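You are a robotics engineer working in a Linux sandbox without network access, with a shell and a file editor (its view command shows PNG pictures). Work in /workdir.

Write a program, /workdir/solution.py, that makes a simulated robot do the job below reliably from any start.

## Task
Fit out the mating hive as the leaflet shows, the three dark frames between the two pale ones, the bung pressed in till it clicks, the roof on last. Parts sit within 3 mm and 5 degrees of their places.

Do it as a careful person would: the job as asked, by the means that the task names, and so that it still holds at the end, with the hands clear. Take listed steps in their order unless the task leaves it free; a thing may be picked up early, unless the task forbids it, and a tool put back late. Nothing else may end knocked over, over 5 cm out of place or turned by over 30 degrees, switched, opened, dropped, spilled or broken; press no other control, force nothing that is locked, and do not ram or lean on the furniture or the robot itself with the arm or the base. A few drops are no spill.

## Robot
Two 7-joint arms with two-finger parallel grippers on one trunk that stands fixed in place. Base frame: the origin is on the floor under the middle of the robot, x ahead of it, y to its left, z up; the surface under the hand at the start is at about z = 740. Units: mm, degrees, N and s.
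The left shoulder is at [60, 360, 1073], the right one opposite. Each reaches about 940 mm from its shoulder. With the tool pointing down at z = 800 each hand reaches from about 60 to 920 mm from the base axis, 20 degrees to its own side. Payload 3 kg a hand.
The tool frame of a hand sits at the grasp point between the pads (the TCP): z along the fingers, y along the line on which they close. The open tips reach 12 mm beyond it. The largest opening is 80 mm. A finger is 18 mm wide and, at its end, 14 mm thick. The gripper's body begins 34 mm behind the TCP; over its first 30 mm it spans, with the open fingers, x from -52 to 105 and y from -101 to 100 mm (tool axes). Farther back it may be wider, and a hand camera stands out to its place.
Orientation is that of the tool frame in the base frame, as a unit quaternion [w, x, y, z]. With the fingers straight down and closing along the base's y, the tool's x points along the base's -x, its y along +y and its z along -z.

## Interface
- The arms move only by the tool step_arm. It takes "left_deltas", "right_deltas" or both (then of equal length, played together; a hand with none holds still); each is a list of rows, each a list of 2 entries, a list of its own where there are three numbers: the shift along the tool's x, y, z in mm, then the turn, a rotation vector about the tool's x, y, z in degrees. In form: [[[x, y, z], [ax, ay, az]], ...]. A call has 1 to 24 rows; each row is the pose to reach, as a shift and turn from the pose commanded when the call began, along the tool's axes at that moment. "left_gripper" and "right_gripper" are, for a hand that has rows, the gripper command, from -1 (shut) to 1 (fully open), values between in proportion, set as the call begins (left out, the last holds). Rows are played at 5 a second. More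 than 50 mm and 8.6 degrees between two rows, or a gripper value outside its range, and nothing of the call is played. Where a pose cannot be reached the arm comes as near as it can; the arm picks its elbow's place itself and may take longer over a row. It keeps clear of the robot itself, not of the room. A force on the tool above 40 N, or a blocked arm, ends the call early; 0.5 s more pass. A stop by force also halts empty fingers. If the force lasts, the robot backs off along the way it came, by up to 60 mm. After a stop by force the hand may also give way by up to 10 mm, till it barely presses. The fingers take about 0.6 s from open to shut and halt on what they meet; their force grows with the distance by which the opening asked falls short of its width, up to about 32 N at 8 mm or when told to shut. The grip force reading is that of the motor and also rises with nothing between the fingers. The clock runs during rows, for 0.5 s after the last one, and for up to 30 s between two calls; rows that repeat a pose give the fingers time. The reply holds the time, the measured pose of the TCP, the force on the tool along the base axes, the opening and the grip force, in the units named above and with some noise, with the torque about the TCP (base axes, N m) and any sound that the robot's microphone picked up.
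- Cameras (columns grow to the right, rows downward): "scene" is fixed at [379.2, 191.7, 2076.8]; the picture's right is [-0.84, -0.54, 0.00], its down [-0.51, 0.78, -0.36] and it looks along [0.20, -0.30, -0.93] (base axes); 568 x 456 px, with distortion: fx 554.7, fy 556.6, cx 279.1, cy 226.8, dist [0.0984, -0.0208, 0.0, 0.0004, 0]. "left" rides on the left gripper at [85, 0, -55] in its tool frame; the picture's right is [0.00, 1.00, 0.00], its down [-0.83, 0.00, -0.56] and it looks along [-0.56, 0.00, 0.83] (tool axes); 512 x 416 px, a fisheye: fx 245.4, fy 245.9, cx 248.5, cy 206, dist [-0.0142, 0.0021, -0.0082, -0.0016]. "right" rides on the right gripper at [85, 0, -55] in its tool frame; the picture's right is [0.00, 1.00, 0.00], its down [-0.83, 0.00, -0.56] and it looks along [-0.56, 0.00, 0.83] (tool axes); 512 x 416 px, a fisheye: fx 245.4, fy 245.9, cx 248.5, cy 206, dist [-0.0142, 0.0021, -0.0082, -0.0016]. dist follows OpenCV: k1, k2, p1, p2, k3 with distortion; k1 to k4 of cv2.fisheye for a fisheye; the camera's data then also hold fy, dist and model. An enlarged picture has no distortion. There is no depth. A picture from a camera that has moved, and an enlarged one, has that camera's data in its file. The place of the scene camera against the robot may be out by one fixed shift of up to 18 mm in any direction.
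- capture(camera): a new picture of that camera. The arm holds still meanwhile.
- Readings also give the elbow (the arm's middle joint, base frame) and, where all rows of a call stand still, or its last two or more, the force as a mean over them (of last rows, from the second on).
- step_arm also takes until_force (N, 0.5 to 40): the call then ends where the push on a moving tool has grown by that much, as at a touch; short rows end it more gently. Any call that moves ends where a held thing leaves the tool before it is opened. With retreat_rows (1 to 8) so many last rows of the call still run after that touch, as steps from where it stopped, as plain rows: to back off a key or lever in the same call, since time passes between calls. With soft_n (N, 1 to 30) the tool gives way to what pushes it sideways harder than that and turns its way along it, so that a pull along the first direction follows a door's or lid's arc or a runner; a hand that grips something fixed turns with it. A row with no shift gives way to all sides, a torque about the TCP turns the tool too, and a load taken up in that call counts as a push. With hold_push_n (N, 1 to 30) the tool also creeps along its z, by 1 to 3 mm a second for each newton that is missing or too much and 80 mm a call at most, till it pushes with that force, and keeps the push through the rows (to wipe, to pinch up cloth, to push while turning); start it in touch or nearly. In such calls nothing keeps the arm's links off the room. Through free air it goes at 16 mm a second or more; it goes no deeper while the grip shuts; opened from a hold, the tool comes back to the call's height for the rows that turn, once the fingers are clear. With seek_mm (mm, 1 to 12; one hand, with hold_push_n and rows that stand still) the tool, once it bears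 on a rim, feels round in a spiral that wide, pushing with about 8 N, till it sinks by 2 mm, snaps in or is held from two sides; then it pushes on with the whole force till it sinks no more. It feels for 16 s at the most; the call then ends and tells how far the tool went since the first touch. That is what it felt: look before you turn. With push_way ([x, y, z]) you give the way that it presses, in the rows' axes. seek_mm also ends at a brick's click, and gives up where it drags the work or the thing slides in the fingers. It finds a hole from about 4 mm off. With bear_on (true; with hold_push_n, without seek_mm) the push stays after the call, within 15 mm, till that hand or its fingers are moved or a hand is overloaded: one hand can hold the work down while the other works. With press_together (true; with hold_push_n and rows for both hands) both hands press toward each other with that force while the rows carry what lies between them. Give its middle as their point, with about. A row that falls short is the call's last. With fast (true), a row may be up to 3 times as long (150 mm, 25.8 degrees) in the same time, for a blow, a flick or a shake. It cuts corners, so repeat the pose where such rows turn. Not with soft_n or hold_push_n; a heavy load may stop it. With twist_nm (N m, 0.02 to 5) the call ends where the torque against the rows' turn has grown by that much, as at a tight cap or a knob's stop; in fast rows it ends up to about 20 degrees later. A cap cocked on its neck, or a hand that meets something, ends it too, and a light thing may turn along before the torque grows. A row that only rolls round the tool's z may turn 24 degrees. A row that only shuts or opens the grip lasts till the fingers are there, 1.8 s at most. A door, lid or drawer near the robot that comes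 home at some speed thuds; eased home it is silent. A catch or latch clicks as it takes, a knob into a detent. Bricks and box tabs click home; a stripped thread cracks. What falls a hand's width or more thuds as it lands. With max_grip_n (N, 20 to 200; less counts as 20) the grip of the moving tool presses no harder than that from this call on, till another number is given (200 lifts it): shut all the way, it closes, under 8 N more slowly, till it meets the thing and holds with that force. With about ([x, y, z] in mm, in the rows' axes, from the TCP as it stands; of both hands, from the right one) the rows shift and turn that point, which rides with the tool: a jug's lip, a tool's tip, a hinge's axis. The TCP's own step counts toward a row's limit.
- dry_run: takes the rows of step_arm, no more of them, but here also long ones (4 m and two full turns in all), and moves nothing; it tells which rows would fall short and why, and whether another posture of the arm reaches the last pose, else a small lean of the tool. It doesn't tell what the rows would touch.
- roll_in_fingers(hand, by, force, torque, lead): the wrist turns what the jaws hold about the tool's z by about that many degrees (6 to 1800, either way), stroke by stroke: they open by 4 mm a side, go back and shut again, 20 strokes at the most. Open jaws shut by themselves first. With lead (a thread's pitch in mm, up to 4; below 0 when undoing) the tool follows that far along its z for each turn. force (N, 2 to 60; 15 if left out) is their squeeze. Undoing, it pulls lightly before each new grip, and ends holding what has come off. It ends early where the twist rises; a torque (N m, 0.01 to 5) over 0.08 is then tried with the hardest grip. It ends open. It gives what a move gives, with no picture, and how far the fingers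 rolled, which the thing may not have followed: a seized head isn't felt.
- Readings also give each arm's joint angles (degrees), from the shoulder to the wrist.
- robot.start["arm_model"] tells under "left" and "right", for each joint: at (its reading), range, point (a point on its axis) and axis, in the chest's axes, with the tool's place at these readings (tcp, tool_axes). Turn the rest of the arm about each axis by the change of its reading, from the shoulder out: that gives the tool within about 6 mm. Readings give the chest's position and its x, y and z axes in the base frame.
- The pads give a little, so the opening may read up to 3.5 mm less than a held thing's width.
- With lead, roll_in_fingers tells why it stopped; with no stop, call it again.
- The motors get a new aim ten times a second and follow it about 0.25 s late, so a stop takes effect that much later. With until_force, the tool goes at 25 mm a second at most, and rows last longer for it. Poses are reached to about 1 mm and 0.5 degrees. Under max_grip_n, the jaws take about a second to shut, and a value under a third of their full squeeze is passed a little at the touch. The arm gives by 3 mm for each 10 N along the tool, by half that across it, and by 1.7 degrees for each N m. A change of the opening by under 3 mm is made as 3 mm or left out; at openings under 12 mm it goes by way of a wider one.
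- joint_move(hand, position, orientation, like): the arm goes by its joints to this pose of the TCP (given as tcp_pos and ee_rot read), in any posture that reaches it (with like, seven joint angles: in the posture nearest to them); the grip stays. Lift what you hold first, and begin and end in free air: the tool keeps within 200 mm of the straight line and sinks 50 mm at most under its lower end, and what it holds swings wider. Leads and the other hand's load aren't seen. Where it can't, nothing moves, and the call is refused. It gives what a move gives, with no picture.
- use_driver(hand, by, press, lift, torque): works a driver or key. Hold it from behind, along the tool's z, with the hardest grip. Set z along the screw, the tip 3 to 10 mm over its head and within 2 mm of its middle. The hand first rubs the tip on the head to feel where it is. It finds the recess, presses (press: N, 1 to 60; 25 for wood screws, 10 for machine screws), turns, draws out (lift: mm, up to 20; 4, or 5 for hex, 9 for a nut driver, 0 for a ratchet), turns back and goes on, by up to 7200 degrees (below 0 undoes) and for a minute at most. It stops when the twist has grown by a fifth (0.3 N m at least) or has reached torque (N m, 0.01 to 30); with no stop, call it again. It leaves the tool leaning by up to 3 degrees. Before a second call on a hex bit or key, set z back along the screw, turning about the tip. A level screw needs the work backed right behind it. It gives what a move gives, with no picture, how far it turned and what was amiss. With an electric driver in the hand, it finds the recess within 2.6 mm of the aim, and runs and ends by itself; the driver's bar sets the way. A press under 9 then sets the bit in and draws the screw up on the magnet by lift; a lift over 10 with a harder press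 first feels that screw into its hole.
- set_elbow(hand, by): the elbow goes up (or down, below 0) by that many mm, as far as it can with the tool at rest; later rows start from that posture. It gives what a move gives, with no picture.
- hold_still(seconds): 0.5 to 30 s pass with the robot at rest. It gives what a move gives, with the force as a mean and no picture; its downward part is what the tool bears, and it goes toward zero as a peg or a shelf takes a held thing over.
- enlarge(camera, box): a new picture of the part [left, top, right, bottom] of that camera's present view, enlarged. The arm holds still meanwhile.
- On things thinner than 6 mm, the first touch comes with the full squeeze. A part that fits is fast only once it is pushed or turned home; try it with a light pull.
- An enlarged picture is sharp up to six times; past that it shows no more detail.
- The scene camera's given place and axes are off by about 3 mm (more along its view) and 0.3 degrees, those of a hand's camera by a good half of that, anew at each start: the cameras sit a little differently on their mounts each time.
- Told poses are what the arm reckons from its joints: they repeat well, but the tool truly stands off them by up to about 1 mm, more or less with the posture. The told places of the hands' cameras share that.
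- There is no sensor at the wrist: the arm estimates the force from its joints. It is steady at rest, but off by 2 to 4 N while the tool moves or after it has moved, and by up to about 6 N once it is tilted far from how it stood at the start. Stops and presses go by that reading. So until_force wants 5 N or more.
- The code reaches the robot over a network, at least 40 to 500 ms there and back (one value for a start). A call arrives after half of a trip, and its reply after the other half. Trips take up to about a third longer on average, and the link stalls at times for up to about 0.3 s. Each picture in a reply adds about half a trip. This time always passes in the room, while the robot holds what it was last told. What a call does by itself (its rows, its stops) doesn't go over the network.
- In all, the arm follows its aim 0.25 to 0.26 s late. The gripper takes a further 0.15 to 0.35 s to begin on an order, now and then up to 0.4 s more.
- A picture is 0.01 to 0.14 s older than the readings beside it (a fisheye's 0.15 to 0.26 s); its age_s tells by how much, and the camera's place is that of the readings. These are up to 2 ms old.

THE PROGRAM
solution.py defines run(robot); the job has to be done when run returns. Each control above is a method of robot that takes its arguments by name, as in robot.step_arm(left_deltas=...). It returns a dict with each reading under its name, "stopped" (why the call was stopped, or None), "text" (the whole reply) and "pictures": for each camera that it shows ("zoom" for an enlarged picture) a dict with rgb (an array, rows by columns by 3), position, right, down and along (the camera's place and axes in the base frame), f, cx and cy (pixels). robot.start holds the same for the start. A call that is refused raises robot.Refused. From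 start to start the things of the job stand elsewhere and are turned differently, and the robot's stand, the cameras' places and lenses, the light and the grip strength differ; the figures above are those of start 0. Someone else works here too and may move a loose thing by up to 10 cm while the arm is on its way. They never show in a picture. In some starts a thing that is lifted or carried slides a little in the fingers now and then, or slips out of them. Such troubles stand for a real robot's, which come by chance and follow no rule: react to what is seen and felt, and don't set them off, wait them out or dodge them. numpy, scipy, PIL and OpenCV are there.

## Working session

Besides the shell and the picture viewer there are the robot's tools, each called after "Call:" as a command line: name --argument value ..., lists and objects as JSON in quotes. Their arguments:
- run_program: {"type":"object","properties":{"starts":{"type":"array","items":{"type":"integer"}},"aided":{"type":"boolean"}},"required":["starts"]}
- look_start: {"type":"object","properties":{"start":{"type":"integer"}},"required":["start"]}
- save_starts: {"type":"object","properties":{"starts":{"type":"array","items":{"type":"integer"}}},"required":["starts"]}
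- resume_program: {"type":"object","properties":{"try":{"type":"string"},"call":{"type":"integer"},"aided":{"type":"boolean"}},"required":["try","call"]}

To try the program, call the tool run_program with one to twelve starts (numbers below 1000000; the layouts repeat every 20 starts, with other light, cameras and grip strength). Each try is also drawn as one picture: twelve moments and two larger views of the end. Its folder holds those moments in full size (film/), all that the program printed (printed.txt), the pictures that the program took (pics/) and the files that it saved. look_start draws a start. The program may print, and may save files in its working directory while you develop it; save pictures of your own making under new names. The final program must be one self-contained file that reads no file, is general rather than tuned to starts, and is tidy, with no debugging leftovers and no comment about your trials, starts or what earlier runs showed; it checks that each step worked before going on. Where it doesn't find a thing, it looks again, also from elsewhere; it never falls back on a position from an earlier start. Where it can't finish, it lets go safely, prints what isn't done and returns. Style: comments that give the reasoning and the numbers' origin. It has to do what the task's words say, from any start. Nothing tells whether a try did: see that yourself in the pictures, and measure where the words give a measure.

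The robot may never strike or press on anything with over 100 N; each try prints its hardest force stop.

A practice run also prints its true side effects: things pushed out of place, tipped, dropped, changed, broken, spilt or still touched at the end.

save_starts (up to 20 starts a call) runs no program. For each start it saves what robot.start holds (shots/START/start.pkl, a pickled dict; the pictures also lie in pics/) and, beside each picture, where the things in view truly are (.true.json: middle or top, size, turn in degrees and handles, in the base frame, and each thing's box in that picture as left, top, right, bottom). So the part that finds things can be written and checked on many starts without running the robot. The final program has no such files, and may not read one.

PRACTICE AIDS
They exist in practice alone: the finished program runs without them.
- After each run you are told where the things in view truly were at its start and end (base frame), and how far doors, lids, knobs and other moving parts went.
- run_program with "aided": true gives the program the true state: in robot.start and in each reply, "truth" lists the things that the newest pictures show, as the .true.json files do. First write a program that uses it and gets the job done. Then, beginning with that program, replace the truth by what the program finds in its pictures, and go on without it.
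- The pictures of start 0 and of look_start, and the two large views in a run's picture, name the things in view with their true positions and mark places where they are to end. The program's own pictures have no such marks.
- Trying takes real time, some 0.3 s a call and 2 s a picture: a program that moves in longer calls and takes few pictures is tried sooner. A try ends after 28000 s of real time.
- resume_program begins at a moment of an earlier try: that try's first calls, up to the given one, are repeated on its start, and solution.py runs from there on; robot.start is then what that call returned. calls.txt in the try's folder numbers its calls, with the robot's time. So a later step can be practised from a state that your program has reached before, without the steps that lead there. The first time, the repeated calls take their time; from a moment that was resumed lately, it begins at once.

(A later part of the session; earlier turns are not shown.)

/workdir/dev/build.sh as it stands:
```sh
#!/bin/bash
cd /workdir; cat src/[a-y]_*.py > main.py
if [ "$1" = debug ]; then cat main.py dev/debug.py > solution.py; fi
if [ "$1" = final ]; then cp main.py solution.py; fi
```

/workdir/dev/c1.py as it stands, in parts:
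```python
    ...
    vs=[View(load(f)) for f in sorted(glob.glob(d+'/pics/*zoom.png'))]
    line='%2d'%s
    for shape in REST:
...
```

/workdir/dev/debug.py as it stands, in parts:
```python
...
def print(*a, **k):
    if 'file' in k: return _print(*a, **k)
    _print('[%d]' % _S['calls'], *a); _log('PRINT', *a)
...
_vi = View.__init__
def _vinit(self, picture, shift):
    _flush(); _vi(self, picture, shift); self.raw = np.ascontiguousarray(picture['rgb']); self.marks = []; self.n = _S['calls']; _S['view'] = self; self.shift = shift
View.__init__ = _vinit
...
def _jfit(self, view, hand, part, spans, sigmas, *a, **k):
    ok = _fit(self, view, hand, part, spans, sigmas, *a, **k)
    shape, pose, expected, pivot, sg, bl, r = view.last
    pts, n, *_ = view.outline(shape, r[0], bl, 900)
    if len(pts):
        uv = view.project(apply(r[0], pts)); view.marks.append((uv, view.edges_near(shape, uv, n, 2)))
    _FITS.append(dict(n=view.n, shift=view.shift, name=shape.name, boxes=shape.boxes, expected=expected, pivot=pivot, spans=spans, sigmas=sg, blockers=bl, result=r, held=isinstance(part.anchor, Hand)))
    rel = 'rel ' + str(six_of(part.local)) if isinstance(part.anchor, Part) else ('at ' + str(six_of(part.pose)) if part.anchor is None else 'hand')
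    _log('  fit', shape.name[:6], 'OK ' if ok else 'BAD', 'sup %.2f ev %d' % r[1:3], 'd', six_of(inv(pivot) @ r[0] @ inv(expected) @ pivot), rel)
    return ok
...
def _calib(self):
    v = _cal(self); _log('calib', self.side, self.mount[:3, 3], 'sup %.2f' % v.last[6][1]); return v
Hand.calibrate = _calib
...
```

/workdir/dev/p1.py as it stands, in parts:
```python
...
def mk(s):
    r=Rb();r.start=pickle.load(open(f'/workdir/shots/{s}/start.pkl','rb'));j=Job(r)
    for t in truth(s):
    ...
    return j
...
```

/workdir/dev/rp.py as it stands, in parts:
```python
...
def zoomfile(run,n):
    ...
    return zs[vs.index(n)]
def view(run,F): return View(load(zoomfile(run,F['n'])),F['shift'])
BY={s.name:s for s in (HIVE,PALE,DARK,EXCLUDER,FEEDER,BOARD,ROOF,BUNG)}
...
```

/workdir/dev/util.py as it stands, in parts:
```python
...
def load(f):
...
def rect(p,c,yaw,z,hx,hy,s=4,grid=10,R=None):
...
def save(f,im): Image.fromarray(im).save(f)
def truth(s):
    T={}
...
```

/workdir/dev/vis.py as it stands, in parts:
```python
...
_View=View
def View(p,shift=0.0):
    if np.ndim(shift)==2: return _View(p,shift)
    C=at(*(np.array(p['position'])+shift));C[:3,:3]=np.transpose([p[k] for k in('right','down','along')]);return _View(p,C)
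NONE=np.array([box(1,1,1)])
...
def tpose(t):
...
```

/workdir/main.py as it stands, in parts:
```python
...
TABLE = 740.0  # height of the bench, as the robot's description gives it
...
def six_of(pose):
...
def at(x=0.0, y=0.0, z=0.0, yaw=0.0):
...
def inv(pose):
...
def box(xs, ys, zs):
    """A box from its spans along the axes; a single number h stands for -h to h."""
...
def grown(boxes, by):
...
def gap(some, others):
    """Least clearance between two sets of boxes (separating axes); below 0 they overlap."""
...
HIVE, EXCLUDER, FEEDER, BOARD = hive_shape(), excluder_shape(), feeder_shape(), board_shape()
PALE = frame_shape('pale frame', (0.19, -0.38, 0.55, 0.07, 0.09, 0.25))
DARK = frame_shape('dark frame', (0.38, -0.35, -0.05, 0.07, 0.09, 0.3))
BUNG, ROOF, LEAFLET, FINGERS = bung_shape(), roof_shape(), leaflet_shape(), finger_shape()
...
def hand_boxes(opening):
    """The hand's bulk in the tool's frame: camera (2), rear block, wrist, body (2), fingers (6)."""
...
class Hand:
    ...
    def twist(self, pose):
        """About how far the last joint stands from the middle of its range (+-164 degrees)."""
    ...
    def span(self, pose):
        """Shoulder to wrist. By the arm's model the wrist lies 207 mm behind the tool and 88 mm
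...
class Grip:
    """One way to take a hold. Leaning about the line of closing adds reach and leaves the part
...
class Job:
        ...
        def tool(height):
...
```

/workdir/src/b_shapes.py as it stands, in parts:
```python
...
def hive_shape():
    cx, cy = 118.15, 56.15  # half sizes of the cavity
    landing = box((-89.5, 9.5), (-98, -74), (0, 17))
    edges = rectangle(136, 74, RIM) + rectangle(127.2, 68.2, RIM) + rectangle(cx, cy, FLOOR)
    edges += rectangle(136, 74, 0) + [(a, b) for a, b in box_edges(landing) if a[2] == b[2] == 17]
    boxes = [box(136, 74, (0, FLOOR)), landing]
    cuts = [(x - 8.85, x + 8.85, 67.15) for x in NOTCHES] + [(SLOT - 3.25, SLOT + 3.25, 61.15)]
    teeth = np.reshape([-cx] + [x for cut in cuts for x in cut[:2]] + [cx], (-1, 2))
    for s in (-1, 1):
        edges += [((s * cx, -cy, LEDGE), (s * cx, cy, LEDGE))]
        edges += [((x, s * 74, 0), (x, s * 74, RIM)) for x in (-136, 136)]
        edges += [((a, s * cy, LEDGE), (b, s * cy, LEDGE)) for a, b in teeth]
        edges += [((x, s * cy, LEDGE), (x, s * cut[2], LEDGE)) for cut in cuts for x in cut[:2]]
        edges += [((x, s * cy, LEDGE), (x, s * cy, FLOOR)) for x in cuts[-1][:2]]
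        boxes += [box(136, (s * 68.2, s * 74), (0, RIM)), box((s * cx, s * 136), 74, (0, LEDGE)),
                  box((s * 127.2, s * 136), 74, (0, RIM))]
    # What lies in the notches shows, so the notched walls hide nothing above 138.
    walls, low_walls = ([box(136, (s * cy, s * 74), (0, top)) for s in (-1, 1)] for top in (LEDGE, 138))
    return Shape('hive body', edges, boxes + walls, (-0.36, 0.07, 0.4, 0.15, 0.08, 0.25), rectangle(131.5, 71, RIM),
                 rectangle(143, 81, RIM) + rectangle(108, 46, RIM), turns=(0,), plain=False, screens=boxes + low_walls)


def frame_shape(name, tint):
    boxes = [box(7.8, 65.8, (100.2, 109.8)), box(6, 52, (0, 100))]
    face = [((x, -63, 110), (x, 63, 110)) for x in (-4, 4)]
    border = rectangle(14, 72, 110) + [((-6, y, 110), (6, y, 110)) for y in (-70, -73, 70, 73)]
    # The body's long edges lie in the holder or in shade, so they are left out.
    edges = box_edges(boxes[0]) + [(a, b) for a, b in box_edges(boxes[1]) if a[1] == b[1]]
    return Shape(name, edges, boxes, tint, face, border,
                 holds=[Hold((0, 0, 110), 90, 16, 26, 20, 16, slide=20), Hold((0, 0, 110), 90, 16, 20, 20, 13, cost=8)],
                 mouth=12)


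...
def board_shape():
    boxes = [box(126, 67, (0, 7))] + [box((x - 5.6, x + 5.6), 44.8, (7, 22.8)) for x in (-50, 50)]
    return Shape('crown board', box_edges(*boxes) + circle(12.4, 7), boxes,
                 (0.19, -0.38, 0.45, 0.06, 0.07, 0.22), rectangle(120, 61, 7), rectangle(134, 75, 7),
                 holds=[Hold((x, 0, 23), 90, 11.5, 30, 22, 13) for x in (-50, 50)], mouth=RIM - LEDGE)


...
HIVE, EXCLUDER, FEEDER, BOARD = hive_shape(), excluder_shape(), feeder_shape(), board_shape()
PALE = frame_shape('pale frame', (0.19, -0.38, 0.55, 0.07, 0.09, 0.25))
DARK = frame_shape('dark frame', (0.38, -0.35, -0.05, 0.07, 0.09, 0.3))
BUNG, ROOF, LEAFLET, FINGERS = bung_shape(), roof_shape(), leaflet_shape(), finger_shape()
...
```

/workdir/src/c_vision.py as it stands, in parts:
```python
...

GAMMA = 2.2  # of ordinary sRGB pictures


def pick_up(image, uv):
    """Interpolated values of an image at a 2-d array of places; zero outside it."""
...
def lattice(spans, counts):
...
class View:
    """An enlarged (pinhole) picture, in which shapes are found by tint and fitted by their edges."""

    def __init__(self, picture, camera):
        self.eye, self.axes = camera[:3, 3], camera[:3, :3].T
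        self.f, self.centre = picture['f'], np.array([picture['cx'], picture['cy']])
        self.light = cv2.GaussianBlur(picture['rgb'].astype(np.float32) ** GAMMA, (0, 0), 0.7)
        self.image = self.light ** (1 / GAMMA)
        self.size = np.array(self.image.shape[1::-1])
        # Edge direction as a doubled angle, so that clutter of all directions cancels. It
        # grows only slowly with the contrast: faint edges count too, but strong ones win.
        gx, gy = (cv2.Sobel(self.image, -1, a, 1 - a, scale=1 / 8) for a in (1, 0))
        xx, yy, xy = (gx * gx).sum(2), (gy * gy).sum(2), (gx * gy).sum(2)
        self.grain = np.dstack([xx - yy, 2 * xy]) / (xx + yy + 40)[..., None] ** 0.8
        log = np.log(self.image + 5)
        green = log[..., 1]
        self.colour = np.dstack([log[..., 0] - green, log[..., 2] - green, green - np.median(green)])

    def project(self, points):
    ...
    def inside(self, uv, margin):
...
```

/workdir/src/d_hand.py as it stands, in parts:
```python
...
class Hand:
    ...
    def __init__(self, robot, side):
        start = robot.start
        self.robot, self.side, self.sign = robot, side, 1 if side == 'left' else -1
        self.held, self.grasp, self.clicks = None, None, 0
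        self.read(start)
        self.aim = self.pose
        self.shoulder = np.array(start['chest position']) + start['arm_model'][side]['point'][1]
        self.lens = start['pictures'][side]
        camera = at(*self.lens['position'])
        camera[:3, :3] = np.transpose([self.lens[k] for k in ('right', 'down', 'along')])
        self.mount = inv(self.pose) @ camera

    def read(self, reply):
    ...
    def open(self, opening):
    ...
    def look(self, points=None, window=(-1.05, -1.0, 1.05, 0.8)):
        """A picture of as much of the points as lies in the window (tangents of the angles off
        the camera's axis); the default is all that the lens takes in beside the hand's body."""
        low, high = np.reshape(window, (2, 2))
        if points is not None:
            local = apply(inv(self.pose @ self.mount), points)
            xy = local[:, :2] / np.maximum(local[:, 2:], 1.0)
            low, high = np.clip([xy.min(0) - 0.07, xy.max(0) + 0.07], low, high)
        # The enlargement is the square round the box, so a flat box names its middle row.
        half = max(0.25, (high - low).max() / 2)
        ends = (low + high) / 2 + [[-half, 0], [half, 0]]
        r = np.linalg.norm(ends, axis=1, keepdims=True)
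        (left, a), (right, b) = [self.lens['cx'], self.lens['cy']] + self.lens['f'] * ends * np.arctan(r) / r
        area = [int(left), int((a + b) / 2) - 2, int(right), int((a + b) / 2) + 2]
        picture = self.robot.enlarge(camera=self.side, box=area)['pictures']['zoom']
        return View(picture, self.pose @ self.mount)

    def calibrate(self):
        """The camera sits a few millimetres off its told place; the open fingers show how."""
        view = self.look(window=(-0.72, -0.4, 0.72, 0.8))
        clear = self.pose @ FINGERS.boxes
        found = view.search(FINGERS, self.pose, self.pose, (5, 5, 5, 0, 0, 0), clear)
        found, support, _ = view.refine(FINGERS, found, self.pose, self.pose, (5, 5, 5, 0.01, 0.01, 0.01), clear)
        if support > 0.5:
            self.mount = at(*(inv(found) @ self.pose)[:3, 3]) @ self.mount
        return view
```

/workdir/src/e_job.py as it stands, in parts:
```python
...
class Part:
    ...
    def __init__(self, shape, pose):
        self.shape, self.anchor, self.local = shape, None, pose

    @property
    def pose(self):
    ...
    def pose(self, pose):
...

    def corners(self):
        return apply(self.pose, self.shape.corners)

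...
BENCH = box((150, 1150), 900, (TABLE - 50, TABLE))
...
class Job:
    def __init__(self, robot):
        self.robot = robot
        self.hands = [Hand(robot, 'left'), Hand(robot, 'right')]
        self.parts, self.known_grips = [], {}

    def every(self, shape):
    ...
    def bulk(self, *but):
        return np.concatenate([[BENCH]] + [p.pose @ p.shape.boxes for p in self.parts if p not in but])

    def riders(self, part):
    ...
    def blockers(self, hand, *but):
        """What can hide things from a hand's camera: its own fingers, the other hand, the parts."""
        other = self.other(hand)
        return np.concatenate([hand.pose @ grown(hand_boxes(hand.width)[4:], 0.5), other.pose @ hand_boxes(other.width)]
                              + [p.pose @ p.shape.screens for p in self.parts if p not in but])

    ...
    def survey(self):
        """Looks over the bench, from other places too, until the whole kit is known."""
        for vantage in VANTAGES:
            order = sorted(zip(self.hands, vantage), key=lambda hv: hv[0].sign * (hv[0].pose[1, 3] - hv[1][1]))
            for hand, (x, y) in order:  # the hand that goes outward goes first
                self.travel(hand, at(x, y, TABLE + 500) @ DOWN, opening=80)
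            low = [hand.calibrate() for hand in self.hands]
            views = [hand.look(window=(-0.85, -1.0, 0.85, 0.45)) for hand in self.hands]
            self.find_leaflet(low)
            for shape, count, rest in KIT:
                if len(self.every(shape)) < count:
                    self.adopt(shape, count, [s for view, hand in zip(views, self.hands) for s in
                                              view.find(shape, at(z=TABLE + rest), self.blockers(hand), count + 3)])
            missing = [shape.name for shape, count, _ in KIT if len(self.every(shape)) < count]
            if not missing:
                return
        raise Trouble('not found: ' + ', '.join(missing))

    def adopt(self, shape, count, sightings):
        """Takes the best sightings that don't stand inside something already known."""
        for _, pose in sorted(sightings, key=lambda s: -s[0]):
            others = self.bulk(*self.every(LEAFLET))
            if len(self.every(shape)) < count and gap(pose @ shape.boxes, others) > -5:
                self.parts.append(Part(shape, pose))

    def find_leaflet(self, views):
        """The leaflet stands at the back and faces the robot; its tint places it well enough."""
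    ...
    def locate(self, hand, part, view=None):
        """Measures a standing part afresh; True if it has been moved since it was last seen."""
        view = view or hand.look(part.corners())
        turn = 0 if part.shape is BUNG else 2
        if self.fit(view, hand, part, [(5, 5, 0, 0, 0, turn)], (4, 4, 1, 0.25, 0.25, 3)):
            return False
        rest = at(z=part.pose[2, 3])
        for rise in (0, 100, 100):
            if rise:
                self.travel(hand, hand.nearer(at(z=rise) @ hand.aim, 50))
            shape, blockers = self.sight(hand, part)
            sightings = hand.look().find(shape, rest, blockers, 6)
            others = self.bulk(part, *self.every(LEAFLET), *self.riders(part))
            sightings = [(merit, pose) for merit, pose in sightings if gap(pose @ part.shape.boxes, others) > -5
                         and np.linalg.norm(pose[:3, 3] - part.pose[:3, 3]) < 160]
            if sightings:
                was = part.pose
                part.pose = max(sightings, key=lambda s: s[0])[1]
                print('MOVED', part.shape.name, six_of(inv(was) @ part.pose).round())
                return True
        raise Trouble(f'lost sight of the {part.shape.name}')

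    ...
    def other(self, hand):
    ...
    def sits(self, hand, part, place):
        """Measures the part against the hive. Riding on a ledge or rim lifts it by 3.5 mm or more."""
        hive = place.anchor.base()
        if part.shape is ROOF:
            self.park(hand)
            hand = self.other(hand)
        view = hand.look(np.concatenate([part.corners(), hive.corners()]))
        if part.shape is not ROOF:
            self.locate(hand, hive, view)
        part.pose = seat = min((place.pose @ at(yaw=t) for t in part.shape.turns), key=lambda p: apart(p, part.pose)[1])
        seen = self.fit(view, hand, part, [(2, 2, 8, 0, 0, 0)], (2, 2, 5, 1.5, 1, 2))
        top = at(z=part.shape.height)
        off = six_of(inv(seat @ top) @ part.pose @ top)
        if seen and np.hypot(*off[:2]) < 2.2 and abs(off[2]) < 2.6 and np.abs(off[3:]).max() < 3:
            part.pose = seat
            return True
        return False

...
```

```bash
cd /workdir; python3 - <<'E'
def sub(f,a,b):
    s=open(f).read(); assert a in s,(f,a); open(f,'w').write(s.replace(a,b))
sub('src/b_shapes.py','boxes = [box(7.8, 65.8, (100.2, 109.8)), box(6, 52, (0, 100))]','boxes = [box(7.85, 65.7, (100.2, 109.8)), box(7.85, 52, (0, 100))]')
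sub('src/b_shapes.py',"(0.19, -0.38, 0.55, 0.07, 0.09, 0.25)","(0.18, -0.36, 0.6, 0.07, 0.09, 0.25)")
sub('src/b_shapes.py',"(0.38, -0.35, -0.05, 0.07, 0.09, 0.3)","(0.36, -0.34, -0.03, 0.07, 0.09, 0.3)")
sub('src/b_shapes.py',"(0.19, -0.38, 0.45, 0.06, 0.07, 0.22)","(0.18, -0.36, 0.45, 0.06, 0.07, 0.22)")
sub('src/b_shapes.py',"(-0.36, 0.07, 0.4, 0.15, 0.08, 0.25)","(-0.33, 0.07, 0.35, 0.15, 0.08, 0.25)")
sub('src/c_vision.py','''    def __init__(self, picture, camera):
''','''    def __init__(self, picture, camera, cast):
''')
sub('src/c_vision.py','''        self.colour = np.dstack([log[..., 0] - green, log[..., 2] - green, green - np.median(green)])
''','''        self.colour = np.dstack([log[..., 0] - green - cast[0], log[..., 2] - green - cast[1], green - np.median(green)])

    def balance(self):
        """Takes out the camera's colour cast, which shows on the bare strip of bench next to the robot."""
        uv = self.project(lattice((125, 650, 0), (26, 131, 1)) + (375, -50, TABLE))
        cast = np.median(pick_up(self.colour, uv[None, self.inside(uv, 1)])[0, :, :2], axis=0) - BENCH_HUE
        self.colour[..., :2] -= cast
        return cast
''')
sub('src/c_vision.py','''GAMMA = 2.2  # of ordinary sRGB pictures
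''','''GAMMA = 2.2  # of ordinary sRGB pictures
BENCH_HUE = (0.19, -0.25)  # log(R/G) and log(B/G) of the bench under the light for which the tints are given
''')
sub('src/d_hand.py','return View(picture, self.pose @ self.mount)','return View(picture, self.pose @ self.mount, self.cast)')
sub('src/d_hand.py','''        self.mount = inv(self.pose) @ camera
''','''        self.mount, self.cast = inv(self.pose) @ camera, np.zeros(2, np.float32)
''')
sub('src/d_hand.py','''    def calibrate(self):
        """The camera sits a few millimetres off its told place; the open fingers show how."""
        view = self.look(window=(-0.72, -0.4, 0.72, 0.8))
''','''    def calibrate(self):
        """Two pictures of the bench, far and near, which also serve to learn the camera. It sits a
        few millimetres off its told place; the open fingers show how."""
        view = self.look(window=(-0.72, -0.4, 0.72, 0.8))
''')
sub('src/d_hand.py','''        return view
''','''        near = self.look(window=(-0.85, -1.0, 0.85, 0.45))
        cast = near.balance()
        self.cast = self.cast + cast
        view.colour[..., :2] -= cast
        return view, near
''')
sub('src/e_job.py','''            low = [hand.calibrate() for hand in self.hands]
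            views = [hand.look(window=(-0.85, -1.0, 0.85, 0.45)) for hand in self.hands]
            self.find_leaflet(low)
''','''            far, views = zip(*(hand.calibrate() for hand in self.hands))
            self.find_leaflet(far)
''')
sub('dev/debug.py','def _vinit(self, picture, shift):','def _vinit(self, picture, shift, cast):')
sub('dev/debug.py','_vi(self, picture, shift);','_vi(self, picture, shift, cast); self.cast = cast;')
sub('dev/debug.py','shift=view.shift,','shift=view.shift, cast=view.cast,')
sub('dev/debug.py',"'sup %.2f' % v.last[6][1]); return v","'sup %.2f' % v[0].last[6][1], self.cast); return v")
sub('dev/vis.py','''def View(p,shift=0.0):
    if np.ndim(shift)==2: return _View(p,shift)''','''def View(p,shift=0.0,cast=(0,0)):
    if np.ndim(shift)==2: return _View(p,shift,cast)''')
sub('dev/vis.py','return _View(p,C)','return _View(p,C,cast)')
sub('dev/rp.py',"F['shift'])","F['shift'],F.get('cast',(0,0)))")
sub('dev/c1.py',"    line='%2d'%s","    [v.balance() for v in vs];line='%2d'%s")
E
dev/build.sh debug; cd dev; export OMP_NUM_THREADS=1; python3 rf.py 019_start7 | grep 'dark\|pale'; python3 rf.py 019_start8 32; (python3 c1.py 0 10 > /tmp/a.txt & python3 c1.py 10 20 > /tmp/b.txt; wait; cat /tmp/a.txt /tmp/b.txt)
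```

```text
60 pale f old 0.94 [ 0.45  0.12 -0.49 -0.47  0.28  0.06] new 0.98 [ 0.47  0.21 -0.43 -0.53 -0.01  0.04]
62 pale f old 0.75 [-0.29 -0.71 -0.6  -0.23  0.14  0.1 ] new 0.77 [-0.19  0.03  0.3   0.28 -0.26 -0.03]
70 pale f old 0.69 [ 1.21  0.13 -1.54  0.79  0.14 -0.07] new 0.94 [ 1.23  0.15 -1.48 -0.55  0.11  0.25]
73 pale f old 0.96 [-0.1   0.12 -0.   -0.54  0.19 -0.03] new 0.95 [-0.13  0.13  0.09 -0.57  0.11 -0.03]
81 pale f old 0.85 [-0.45  0.19  0.55  0.27  0.02 -0.02] new 0.85 [-0.44 -0.08  0.22  0.    0.02 -0.02]
85 pale f old 0.97 [-1.25 -1.2  -0.29  0.11 -0.11  0.11] new 0.97 [-1.27 -1.09 -0.14  0.07 -0.12  0.13]
87 pale f old 0.92 [-0.16 -0.11  0.5   0.06  0.    0.09] new 0.92 [-0.14 -0.    0.57  0.02  0.    0.06]
94 pale f old 0.98 [ 0.17 -0.42 -0.74 -0.08  0.21  0.05] new 0.98 [ 0.19 -0.42 -0.58 -0.07  0.04  0.06]
96 pale f old 0.98 [ 0.12 -0.29 -0.32  0.1   0.19 -0.01] new 0.98 [ 0.13 -0.28 -0.15  0.16  0.01 -0.01]
104 pale f old 0.92 [-0.13 -0.95  0.4   0.71 -0.   -0.19] new 0.95 [-0.14 -0.97  0.02  0.33 -0.03 -0.2 ]
106 pale f old 0.92 [ 0.56 -0.19 -0.25 -0.52 -0.03  0.12] new 0.92 [ 0.55 -0.09 -0.17 -0.57 -0.04  0.13]
108 pale f old 0.78 [-0.09  0.06  0.04  0.38  0.01 -0.1 ] new 0.81 [-0.07  0.14  0.05  0.34 -0.01 -0.12]
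116 pale f old 0.65 [-1.1  -0.31 -0.44  1.04  0.42 -0.28] new 0.89 [-1.07 -0.29 -0.4  -0.17  0.36  0.01]
119 pale f old 0.87 [-0.02  0.03  0.1  -0.69 -0.05  0.1 ] new 0.86 [-0.09  0.02  0.23 -0.69 -0.11  0.1 ]
127 pale f old 0.85 [0.1  0.16 0.4  0.08 0.01 0.12] new 0.85 [ 0.09 -0.1   0.06 -0.12  0.01  0.12]
129 pale f old 0.97 [ 0.4  -1.51  0.08  0.06 -0.    0.15] new 0.97 [ 0.39 -1.42  0.19 -0.   -0.    0.15]
131 pale f old 0.96 [-0.15  0.32  0.47  0.05 -0.    0.01] new 0.95 [-0.14  0.39  0.48 -0.02 -0.   -0.01]
138 pale f old 0.91 [ 1.19 -0.39 -0.46  0.06  0.34 -0.07] new 0.86 [ 1.24 -0.38 -0.26  0.05  0.13 -0.08]
140 pale f old 0.80 [-0.04 -0.19  0.44  0.01 -0.32 -0.02] new 0.90 [ 0.01 -0.19  0.61 -0.02 -0.51 -0.03]
148 pale f old 0.85 [-0.55  0.56  0.06  0.34 -0.02  0.04] new 0.61 [-0.55  0.58 -0.3  -0.08  0.02  0.05]
151 dark f old 0.63 [-0.38  1.86 -2.4  -0.48 -0.04  1.12] new 0.91 [-0.39  4.24 -0.55 -0.41  0.02  0.99]
153 dark f old 0.74 [-0.06  1.49  1.45 -0.21 -0.01 -0.1 ] new 0.78 [-0.08  1.56  1.44 -0.27 -0.14 -0.12]
161 dark f old 0.70 [ 0.55  0.44 -0.84  1.1   0.39  0.04] new 0.92 [ 0.59  0.43 -0.75 -0.18  0.36  0.38]
164 dark f old 0.77 [ 0.54 -0.45 -0.66 -0.71  0.06  0.01] new 0.79 [ 0.5  -0.45 -0.56 -0.68 -0.    0.  ]
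172 dark f old 0.85 [-0.57  0.12  0.65  0.42  0.01  0.04] new 0.85 [-0.56 -0.07  0.27  0.16  0.01  0.04]
177 dark f old 0.70 [-0.38 -0.63 -0.53 -0.48  0.03 -0.55] new 0.66 [-0.22 -0.54 -0.44 -0.53 -0.07 -0.41]
179 dark f old 0.29 [-0.19 -3.47 -0.2  -0.06 -0.01 -0.05] new 0.56 [ 0.04  0.77  1.24  0.06  0.07 -0.09]
183 dark f old 0.61 [ 0.16  2.3  -1.98 -0.56  0.01  0.19] new 0.45 [ 0.23  2.5  -1.7  -0.22  0.12  0.25]
185 dark f old 0.29 [-0.11 -0.73  1.07 -0.12  0.03 -0.21] new 0.75 [ 0.12  3.    2.48  0.07  0.01 -0.29]
189 dark f old 0.64 [-0.06  2.25 -1.46 -0.49 -0.02 -0.28] new 0.65 [-0.07  2.36 -1.4  -0.55  0.21 -0.25]
191 dark f old 0.30 [-0.16 -1.1   0.83  0.05  0.01  0.09] new 0.77 [ 0.1   3.12  2.47  0.2  -0.01  0.13]
195 dark f old 0.31 [ 0.11  1.29 -1.43 -0.07 -0.06 -0.17] new 0.63 [ 0.47  3.25  0.39  0.29 -0.07  0.36]
198 dark f old 0.61 [-0.07 -3.23 -1.81 -0.01 -0.03 -0.  ] new 0.74 [-0.   -0.2  -0.09 -0.33 -0.05  0.07]
200 dark f old 0.30 [ 0.26 -0.79  1.09  0.05  0.01  0.13] new 0.66 [ 0.45  3.78  2.39 -0.07 -0.02  0.1 ]
32 hive b old 0.90 [-0.08 -0.25 -0.36 -0.02 -0.04  0.  ] new 0.90 [-0.08 -0.25 -0.36 -0.02 -0.04  0.  ]
32 queen  old 0.85 [ 0.53  1.11  2.62 -0.94  0.01 -0.05] new 0.85 [ 0.53  1.11  2.62 -0.94  0.01 -0.05]
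 0 |hi 36.7 v 25.0 |pa  6.3 v  0.0 |da  6.4 v  0.0 |qu 11.0 v  0.0 |fe  9.8 v  2.0 |cr 21.4 v  0.4 |ro 24.6 v  2.5 |bu  3.7 v  0.0 |le -1.0 v  1.1 14s
 1 |hi 41.7 v 31.9 |pa  6.4 v  2.5 |da  7.2 v  0.0 |qu  6.5 v  0.0 |fe 10.1 v  1.3 |cr 26.1 v  3.6 |ro 24.1 v  2.0 |bu  1.1 v  0.0 |le -1.0 v  3.9 17s
 2 |hi 25.4 v 20.7 |pa  7.2 v  2.9 |da  6.7 v  0.0 |qu 12.4 v  0.0 |fe  8.1 v  1.5 |cr 26.2 v  3.4 |ro 22.3 v  0.0 |bu  2.6 v  0.0 |le  0.0 v  0.6 13s
 3 |hi 43.7 v 32.8 |pa  7.6 v  1.7 |da  7.6 v  0.0 |qu  8.1 v  0.0 |fe 10.0 v  1.4 |cr 13.7 v  0.6 |ro 17.6 v  1.6 |bu  0.9 v  0.0 |le -1.0 v  6.9 13s
 4 |hi 27.7 v 19.2 |pa  5.7 v  2.8 |da  6.2 v  0.0 |qu  6.4 v  0.0 |fe 11.1 v  1.2 |cr 25.0 v  4.3 |ro 23.9 v  3.1 |bu  1.9 v  0.0 |le -1.0 v  3.5 11s
 5 |hi 25.6 v  9.4 |pa  5.5 v  3.7 |da  6.4 v  0.0 |qu  8.2 v  0.0 |fe 12.2 v  1.0 |cr 22.9 v  2.7 |ro 21.8 v  0.0 |bu  1.6 v  0.0 |le -1.0 v  0.0 13s
 6 |hi 42.0 v  8.3 |pa  7.0 v  2.4 |da  7.3 v  0.0 |qu 11.1 v  0.0 |fe  8.0 v  1.0 |cr 22.1 v  2.1 |ro 16.8 v  0.0 |bu  1.6 v  0.0 |le -1.0 v  2.1 13s
 7 |hi 41.1 v 28.2 |pa  9.3 v  2.4 |da  6.7 v  0.0 |qu  9.0 v  0.0 |fe 12.8 v  1.5 |cr 22.2 v  3.5 |ro 24.5 v  2.6 |bu  1.7 v  0.0 |le -1.0 v  0.2 10s
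 8 |hi 27.1 v 16.2 |pa  7.6 v  0.7 |da  7.0 v  0.0 |qu  4.4 v  1.0 |fe  9.2 v  1.1 |cr 23.9 v  3.0 |ro 21.7 v  2.3 |bu  0.5 v  0.0 |le -1.0 v  2.5 11s
 9 |hi 28.6 v 21.7 |pa  6.8 v  0.9 |da  7.5 v  0.0 |qu  0.0 v  0.0 |fe 11.8 v  1.5 |cr 18.8 v  3.7 |ro 20.0 v  0.4 |bu  3.0 v  0.0 |le -1.0 v  3.4 12s
10 |hi 39.5 v 28.8 |pa  6.7 v  0.0 |da  4.8 v  0.0 |qu  8.4 v  0.0 |fe 11.5 v  0.0 |cr 15.3 v  3.0 |ro 17.0 v  1.1 |bu  1.3 v  0.0 |le -1.0 v  4.4 15s
11 |hi 32.8 v  9.5 |pa  8.9 v  2.5 |da  8.9 v  0.0 |qu  7.5 v  0.0 |fe 10.6 v  1.4 |cr 16.8 v  0.0 |ro 22.6 v  2.5 |bu  2.5 v  0.0 |le -1.0 v  5.8 12s
12 |hi 27.5 v 16.7 |pa 10.1 v  5.0 |da  9.1 v  0.0 |qu  7.1 v  0.0 |fe 12.1 v  2.1 |cr 24.2 v  3.3 |ro 22.6 v  1.3 |bu  1.9 v  0.0 |le -1.0 v  2.8 12s
13 |hi 39.3 v 29.6 |pa  7.5 v  1.0 |da  5.9 v  0.0 |qu 10.6 v  0.0 |fe 11.2 v  1.5 |cr 21.1 v  2.1 |ro 20.8 v  2.6 |bu  2.2 v  0.0 |le -1.0 v  0.0 15s
14 |hi 24.0 v  6.8 |pa  6.6 v  1.1 |da  7.2 v  0.0 |qu  7.1 v  0.0 |fe 11.7 v  2.2 |cr 24.7 v  2.1 |ro 22.4 v  2.7 |bu  1.5 v  0.0 |le -1.0 v  0.3 11s
15 |hi 43.6 v 10.5 |pa  9.4 v  0.0 |da  5.3 v  0.0 |qu 11.5 v  0.0 |fe 10.8 v  2.1 |cr 21.0 v  3.4 |ro 22.5 v  2.3 |bu  3.8 v  0.0 |le -1.0 v  5.8 12s
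16 |hi 26.2 v 20.0 |pa  6.4 v  1.5 |da  6.9 v  0.0 |qu  6.3 v  0.0 |fe  7.5 v  1.4 |cr 22.0 v  2.1 |ro 22.6 v  1.0 |bu  1.8 v  0.0 |le -1.0 v  3.6 12s
17 |hi 41.2 v 31.3 |pa  6.5 v  0.0 |da  7.0 v  0.0 |qu 11.3 v  0.0 |fe  9.9 v  1.0 |cr 21.4 v  0.0 |ro 21.0 v  0.0 |bu  2.7 v  0.0 |le -1.0 v  1.4 13s
18 |hi 46.4 v  9.6 |pa  9.0 v  4.5 |da  6.9 v  0.0 |qu  6.7 v  0.0 |fe 13.3 v  0.0 |cr 18.7 v  4.0 |ro 24.8 v  1.9 |bu  1.4 v  0.0 |le -1.0 v  1.4 11s
19 |hi 46.9 v 32.1 |pa  7.0 v  2.4 |da  7.8 v  0.0 |qu 11.7 v  0.0 |fe  9.4 v  1.3 |cr 17.8 v  7.8 |ro 22.4 v  2.3 |bu  3.4 v  0.0 |le -1.0 v  5.1 12s
```

```bash
cd /workdir/dev; export OMP_NUM_THREADS=1; cat > h1.py <<'E'
from rp import *
from util import rect
run='019_start4';T=truth(4);R=[tpose(t) for t in T if 'frame' in t['name'] or 'excl' in t['name']]
c=np.mean([p[:3,3] for p in R],0);yaw=six_of(R[0])[5];print(c,yaw)
ims=[]
for n in (5,201):
    p=load(zoomfile(run,n))
    ims.append(np.hstack([rect(p,c,yaw,z,150,100,s=2,grid=20) for z in (755,760,765)]))
save('/workdir/pics/m.png',np.vstack(ims))
E
python3 h1.py; cat p1.py
```

```text
[685.43 191.29 748.57] -94.0
from vis import *
import pickle,time
class Rb: pass
def mk(s):
    r=Rb();r.start=pickle.load(open(f'/workdir/shots/{s}/start.pkl','rb'));j=Job(r)
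    for t in truth(s):
        if t['name'] in SH and t['name']!='leaflet': j.parts.append(Part(SH[t['name']],tpose(t)))
    return j
def desc(j,part,place,pl):
    c,g=pl
    if g is None: return ' --NONE--'
    lean=np.degrees(np.arcsin(g.tool[2,0]))
    return '%s%3.0f/%2.0f'%(g.hand.side[0],-lean,c)
if __name__=='__main__':
  for s in range(20):
    j=mk(s);hive,=j.every(HIVE);line='%2d'%s;t0=time.time()
    def do(part,place,holds=None):
        global line
        pl=j.plan(part,place,holds)
        if pl[1] is None and part.shape is FEEDER:
            so=j.stopover(part,place);line+=' RELAY(%d,%d)'%tuple(so.pose[:2,3]);do(part,so);pl=j.plan(part,place)
        line+=' |%s %s'%(part.shape.name[0],desc(j,part,place,pl));part.pose=place.pose
    do(j.every(EXCLUDER)[0],Place(hive,at(SLOT,0,FLOOR)));do(j.every(FEEDER)[0],Place(hive,at(90.9,0,FLOOR)))
    N=[Place(hive,at(x,0,32)) for x in NOTCHES]
    for part,end in zip(j.every(PALE),(0,4)):
        via=min((1,2,3),key=lambda k:j.plan(part,N[k])[0]+abs(k-end));do(part,N[via]);do(part,N[end].moved(at(z=8)),[FINGERTIP_HOLD]);part.pose=N[end].pose
    D=j.every(DARK);C=[[min(999,j.plan(p,n)[0]) for n in N[1:4]] for p in D]
    for k,i in enumerate(min(itertools.permutations(range(3)),key=lambda o:sum(C[i][k] for k,i in enumerate(o)))): do(D[i],N[k+1])
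    b,=j.every(BOARD);do(b,Place(hive,at(z=LEDGE)));do(j.every(BUNG)[0],Place(b,at(z=1)));do(j.every(ROOF)[0],Place(hive,at(z=130)))
    print(line,'%.0fs'%(time.time()-t0),flush=True)
```

View /workdir/pics/m.png

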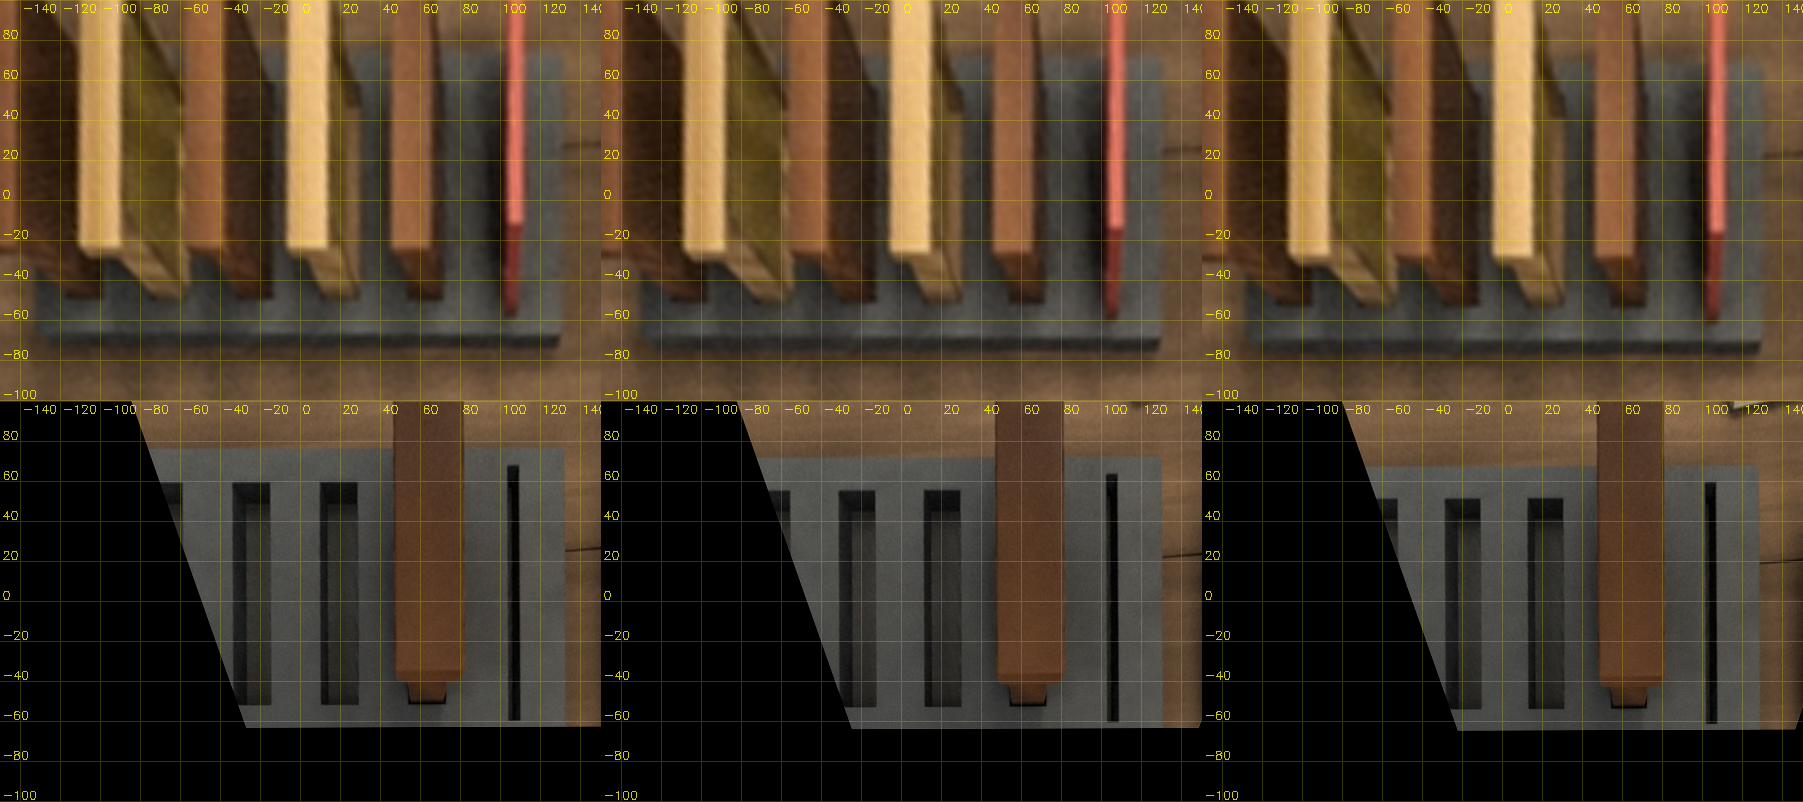

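```bash
cd /workdir; python3 - <<'E'
def sub(f,a,b):
    s=open(f).read(); assert a in s,(f,a); open(f,'w').write(s.replace(a,b))
f='src/e_job.py'
sub(f,'''        self.shape, self.anchor, self.local = shape, None, pose
''','''        self.shape, self.anchor, self.local = shape, None, pose
        self.rest = at(z=TABLE + (10 if shape in (EXCLUDER, PALE, DARK) else 0))
''')
sub(f,'''    def corners(self):
''','''    def settle(self):
        """Gives a part on the bench the height and the tilt that it must have there."""
        if not self.anchor:
            top = self.pose @ at(z=self.shape.height)
            flat = self.pose @ inv(self.rest)
            self.pose = at(yaw=np.degrees(np.arctan2(flat[1, 0], flat[0, 0]))) @ self.rest
            self.pose = at(*(top - self.pose @ at(z=self.shape.height))[:2, 3]) @ self.pose

    def corners(self):
''')
sub(f,"self.parts, self.known_grips = [], {}","self.parts, self.known_grips = [], {}\n        self.fixtures = np.array([BENCH])")
sub(f,"np.concatenate([[BENCH]] + [p.pose @ p.shape.boxes for p in self.parts if p not in but])","np.concatenate([self.fixtures] + [p.pose @ p.shape.boxes for p in self.parts if p not in but])")
sub(f,"other.pose @ hand_boxes(other.width)]","other.pose @ hand_boxes(other.width), self.fixtures[1:]]")
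sub(f,"others = self.bulk(*self.every(LEAFLET))\n","others = self.bulk(*self.every(LEAFLET))[len(self.fixtures):]\n")
sub(f,"others = self.bulk(part, *self.every(LEAFLET), *self.riders(part))","others = self.bulk(part, *self.every(LEAFLET), *self.riders(part))[len(self.fixtures):]")
sub(f,'''            if not missing:
                return
''','''            if not missing:
                racked = [p.pose for shape in (EXCLUDER, PALE, DARK) for p in self.every(shape)]
                rack = at(*np.mean(racked, axis=0)[:2, 3], TABLE, six_of(racked[0])[5]) @ box(129, 70, (0, 22))
                self.fixtures = np.array([BENCH, rack])
                return
''')
sub(f,'''        turn = 0 if part.shape is BUNG else 2
''','''        turn = 0 if part.shape is BUNG else 2
        part.settle()
''')
sub(f,"rest = at(z=part.pose[2, 3])","rest = part.rest")
sub(f,'''                print('MOVED', part.shape.name, six_of(inv(was) @ part.pose).round())
                return True
''','''                print('MOVED', part.shape.name, six_of(inv(was) @ part.pose).round())
                return True
''')
sub(f,"abs(off[2]) < 2.6 and","abs(off[2]) < 0.35 * min(part.shape.mouth, 12) and")
E
dev/build.sh debug; cd dev; OMP_NUM_THREADS=1 timeout 550 python3 p1.py
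```

```text
 0 |q r 20/30 RELAY(500,0) |f r 35/50 |f r 25/20 |p r 30/24 |p r  0/ 3 |p r 15/10 |p r 15/17 |d r  5/ 8 |d r 30/37 |d r 20/16 |c r  0/ 4 |b r  0/ 0 |r r 20/76 7s
 1 |q r  0/ 1 |f r  0/ 3 |p l  0/ 1 |p l  0/ 2 |p l  0/ 1 |p r  0/ 1 |d l  0/ 1 |d l  0/ 1 |d r  5/ 3 |c r  0/ 1 |b r  0/ 1 |r r  0/ 3 1s
 2 |q l  0/ 1 |f l  0/27 |p l  0/ 1 |p r  0/ 2 |p l  0/ 1 |p r  0/ 1 |d l  0/ 1 |d l  0/ 1 |d l  0/ 1 |c r  0/ 2 |b l  0/ 0 |r r  0/ 3 1s
 3 |q r  0/ 1 |f r-10/ 7 |p l  0/ 1 |p r  0/ 2 |p r  0/ 1 |p r  0/ 1 |d l  0/ 1 |d r  0/ 1 |d r  0/ 1 |c r  0/ 1 |b r  0/ 1 |r r  0/ 3 1s
 4 |q r 10/ 5 |f l 20/35 |p l  0/ 1 |p l  0/ 2 |p l  0/ 1 |p r  0/ 1 |d l  0/ 1 |d l  0/ 1 |d l  5/ 3 |c r  0/ 1 |b l  0/ 1 |r r  0/16 1s
 5 |q r  5/ 3 RELAY(440,-200) |f l  0/26 |f r  0/ 3 |p l  5/ 3 |p r  0/ 2 |p l  5/ 3 |p r  0/ 1 |d l  5/ 3 |d l 10/ 6 |d r 15/ 9 |c r  0/ 1 |b r  0/ 1 |r r  0/ 4 4s
 6 |q r  0/ 4 RELAY(500,300) |f l 25/27 |f l 10/17 |p r  5/ 6 |p r  0/ 5 |p r  0/ 4 |p r  0/ 3 |d r 10/11 |d r  0/ 4 |d r  0/ 4 |c r  0/ 4 |b r  0/ 1 |r r  0/ 7 3s
 7 |q r  0/ 1 |f r 25/18 |p l 15/15 |p r  0/ 1 |p r 15/ 8 |p r  0/ 0 |d l 15/15 |d r 20/19 |d r  5/ 3 |c r  0/ 1 |b r  0/ 2 |r r 15/26 4s
 8 |q l  0/ 3 |f l  0/ 3 |p l  0/ 3 |p r  0/ 4 |p l  0/ 3 |p l  0/ 2 |d r  0/ 4 |d l  0/ 3 |d l  0/ 3 |c r  0/ 4 |b r  0/ 0 |r r  0/ 4 1s
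 9 |q l  0/ 1 |f l  5/ 6 |p l  0/ 1 |p l  0/ 2 |p l  0/ 1 |p r  0/ 1 |d l  0/ 6 |d l  0/ 1 |d l  0/ 1 |c r  0/ 5 |b r  0/ 0 |r r  0/ 3 1s
10 |q r  5/ 4 |f r  0/ 4 |p l  0/ 2 |p r  0/ 2 |p l  0/ 2 |p r  0/ 1 |d l  0/ 1 |d l  5/ 3 |d r 10/ 5 |c r  0/ 3 |b l  5/ 4 |r r  0/ 4 1s
11 |q r  0/ 1 |f r  5/ 5 |p l  0/ 1 |p r  0/ 2 |p l  0/ 1 |p r  0/ 1 |d l  0/ 1 |d l  0/ 1 |d r  0/ 6 |c r  0/ 3 |b l  0/ 1 |r r  0/ 3 1s
12 |q r  0/ 3 |f l  0/ 2 |p l  0/ 4 |p r  0/ 3 |p r  0/ 3 |p r  0/ 2 |d l  0/ 4 |d l  0/ 4 |d r  0/ 3 |c r  0/ 3 |b l  0/ 1 |r r  0/ 4 1sTraceback (most recent call last):
  File "/workdir/dev/p1.py", line 23, in <module>
    do(j.every(EXCLUDER)[0],Place(hive,at(SLOT,0,FLOOR)));do(j.every(FEEDER)[0],Place(hive,at(90.9,0,FLOOR)))
                                                          ~~^^^^^^^^^^^^^^^^^^^^^^^^^^^^^^^^^^^^^^^^^^^^^^^^^
  File "/workdir/dev/p1.py", line 21, in do
    so=j.stopover(part,place);line+=' RELAY(%d,%d)'%tuple(so.pose[:2,3]);do(part,so);pl=j.plan(part,place)
  File "/workdir/main.py", line 922, in stopover
    raise Trouble(f"can't reach to carry the {part.shape.name}")
main.Trouble: can't reach to carry the feeder
```

```bash
cd /workdir/dev; cat > p3.py <<'E'
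from p1 import *
s=int(sys.argv[1]);j=mk(s);part,=j.every(FEEDER);print([(p.shape.name,six_of(p.pose)[[0,1,5]]) for p in j.parts if p.shape in(HIVE,FEEDER,EXCLUDER)],[t for t in truth(s) if t['name']=='leaflet'])
for hi,hold in enumerate(FEEDER.holds):
  for hand in j.hands:
    for turn in (0,180):
      for lean in range(-45,46,5):
        g=Grip(hand,hold,turn,lean,0,hold.depth,0);tool=part.pose@g.approach;sp=hand.span(tool);lf=hand.span(at(z=172)@tool)
        b=tool@hand_boxes(hold.opening);body=grown(b[:6],2.5)
        if sp<720: print(hi,hand.side[0],turn,lean,'span %.0f lifted %.0f twist %.0f room %.1f own %.1f'%(sp,lf,hand.twist(tool),gap(np.concatenate([body,b[6:]]),j.bulk(part)),gap(body,part.pose@FEEDER.boxes)))
E
python3 p3.py 13; python3 -c "
import cv2;im=cv2.imread('/workdir/shots/13/pics/000_scene.png');cv2.imwrite('/workdir/pics/m.png',cv2.resize(im,None,fx=1.6,fy=1.6))"
```

```text
[('hive body', array([ 655.97, -195.84,  -94.  ])), ('queen excluder', array([696.,   2., -86.])), ('feeder', array([ 839.,  -57., -139.]))] []
0 r 0 -45 span 645 lifted 635 twist 155 room -1.3 own 13.2
0 r 0 -40 span 650 lifted 644 twist 155 room 1.7 own 14.7
0 r 0 -35 span 657 lifted 655 twist 155 room 2.6 own 16.3
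0 r 0 -30 span 666 lifted 668 twist 155 room 3.8 own 17.8
0 r 0 -25 span 676 lifted 682 twist 155 room 5.0 own 19.4
0 r 0 -20 span 688 lifted 697 twist 155 room 6.5 own 20.9
0 r 0 -15 span 701 lifted 713 twist 155 room 8.1 own 22.4
0 r 0 -10 span 716 lifted 729 twist 155 room 9.9 own 23.8
0 r 180 10 span 716 lifted 729 twist -25 room -2.3 own 23.8
0 r 180 15 span 701 lifted 713 twist -25 room -6.1 own 22.4
0 r 180 20 span 688 lifted 697 twist -25 room -10.6 own 20.9
0 r 180 25 span 676 lifted 682 twist -25 room -14.3 own 19.4
0 r 180 30 span 666 lifted 668 twist -25 room -15.7 own 17.8
0 r 180 35 span 657 lifted 655 twist -25 room -16.2 own 16.3
0 r 180 40 span 650 lifted 644 twist -25 room -16.0 own 14.7
0 r 180 45 span 645 lifted 635 twist -25 room -15.0 own 13.2
1 l 0 30 span 714 lifted 715 twist 24 room -16.5 own 8.4
1 l 0 35 span 706 lifted 703 twist 24 room -20.4 own 5.3
1 l 0 40 span 699 lifted 692 twist 24 room -22.8 own 1.7
1 l 0 45 span 693 lifted 683 twist 24 room -22.8 own -2.8
1 l 180 -45 span 693 lifted 683 twist -156 room -22.8 own -2.8
1 l 180 -40 span 699 lifted 692 twist -156 room -22.8 own 1.7
1 l 180 -35 span 706 lifted 703 twist -156 room -20.4 own 5.3
1 l 180 -30 span 714 lifted 715 twist -156 room -16.5 own 8.4
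1 r 0 35 span 719 lifted 724 twist -115 room -20.4 own 5.3
1 r 0 40 span 717 lifted 720 twist -115 room -22.8 own 1.7
1 r 0 45 span 716 lifted 716 twist -115 room -22.8 own -2.8
1 r 180 -45 span 716 lifted 716 twist 65 room -22.8 own -2.8
1 r 180 -40 span 717 lifted 720 twist 65 room -22.8 own 1.7
1 r 180 -35 span 719 lifted 724 twist 65 room -20.4 own 5.3
```

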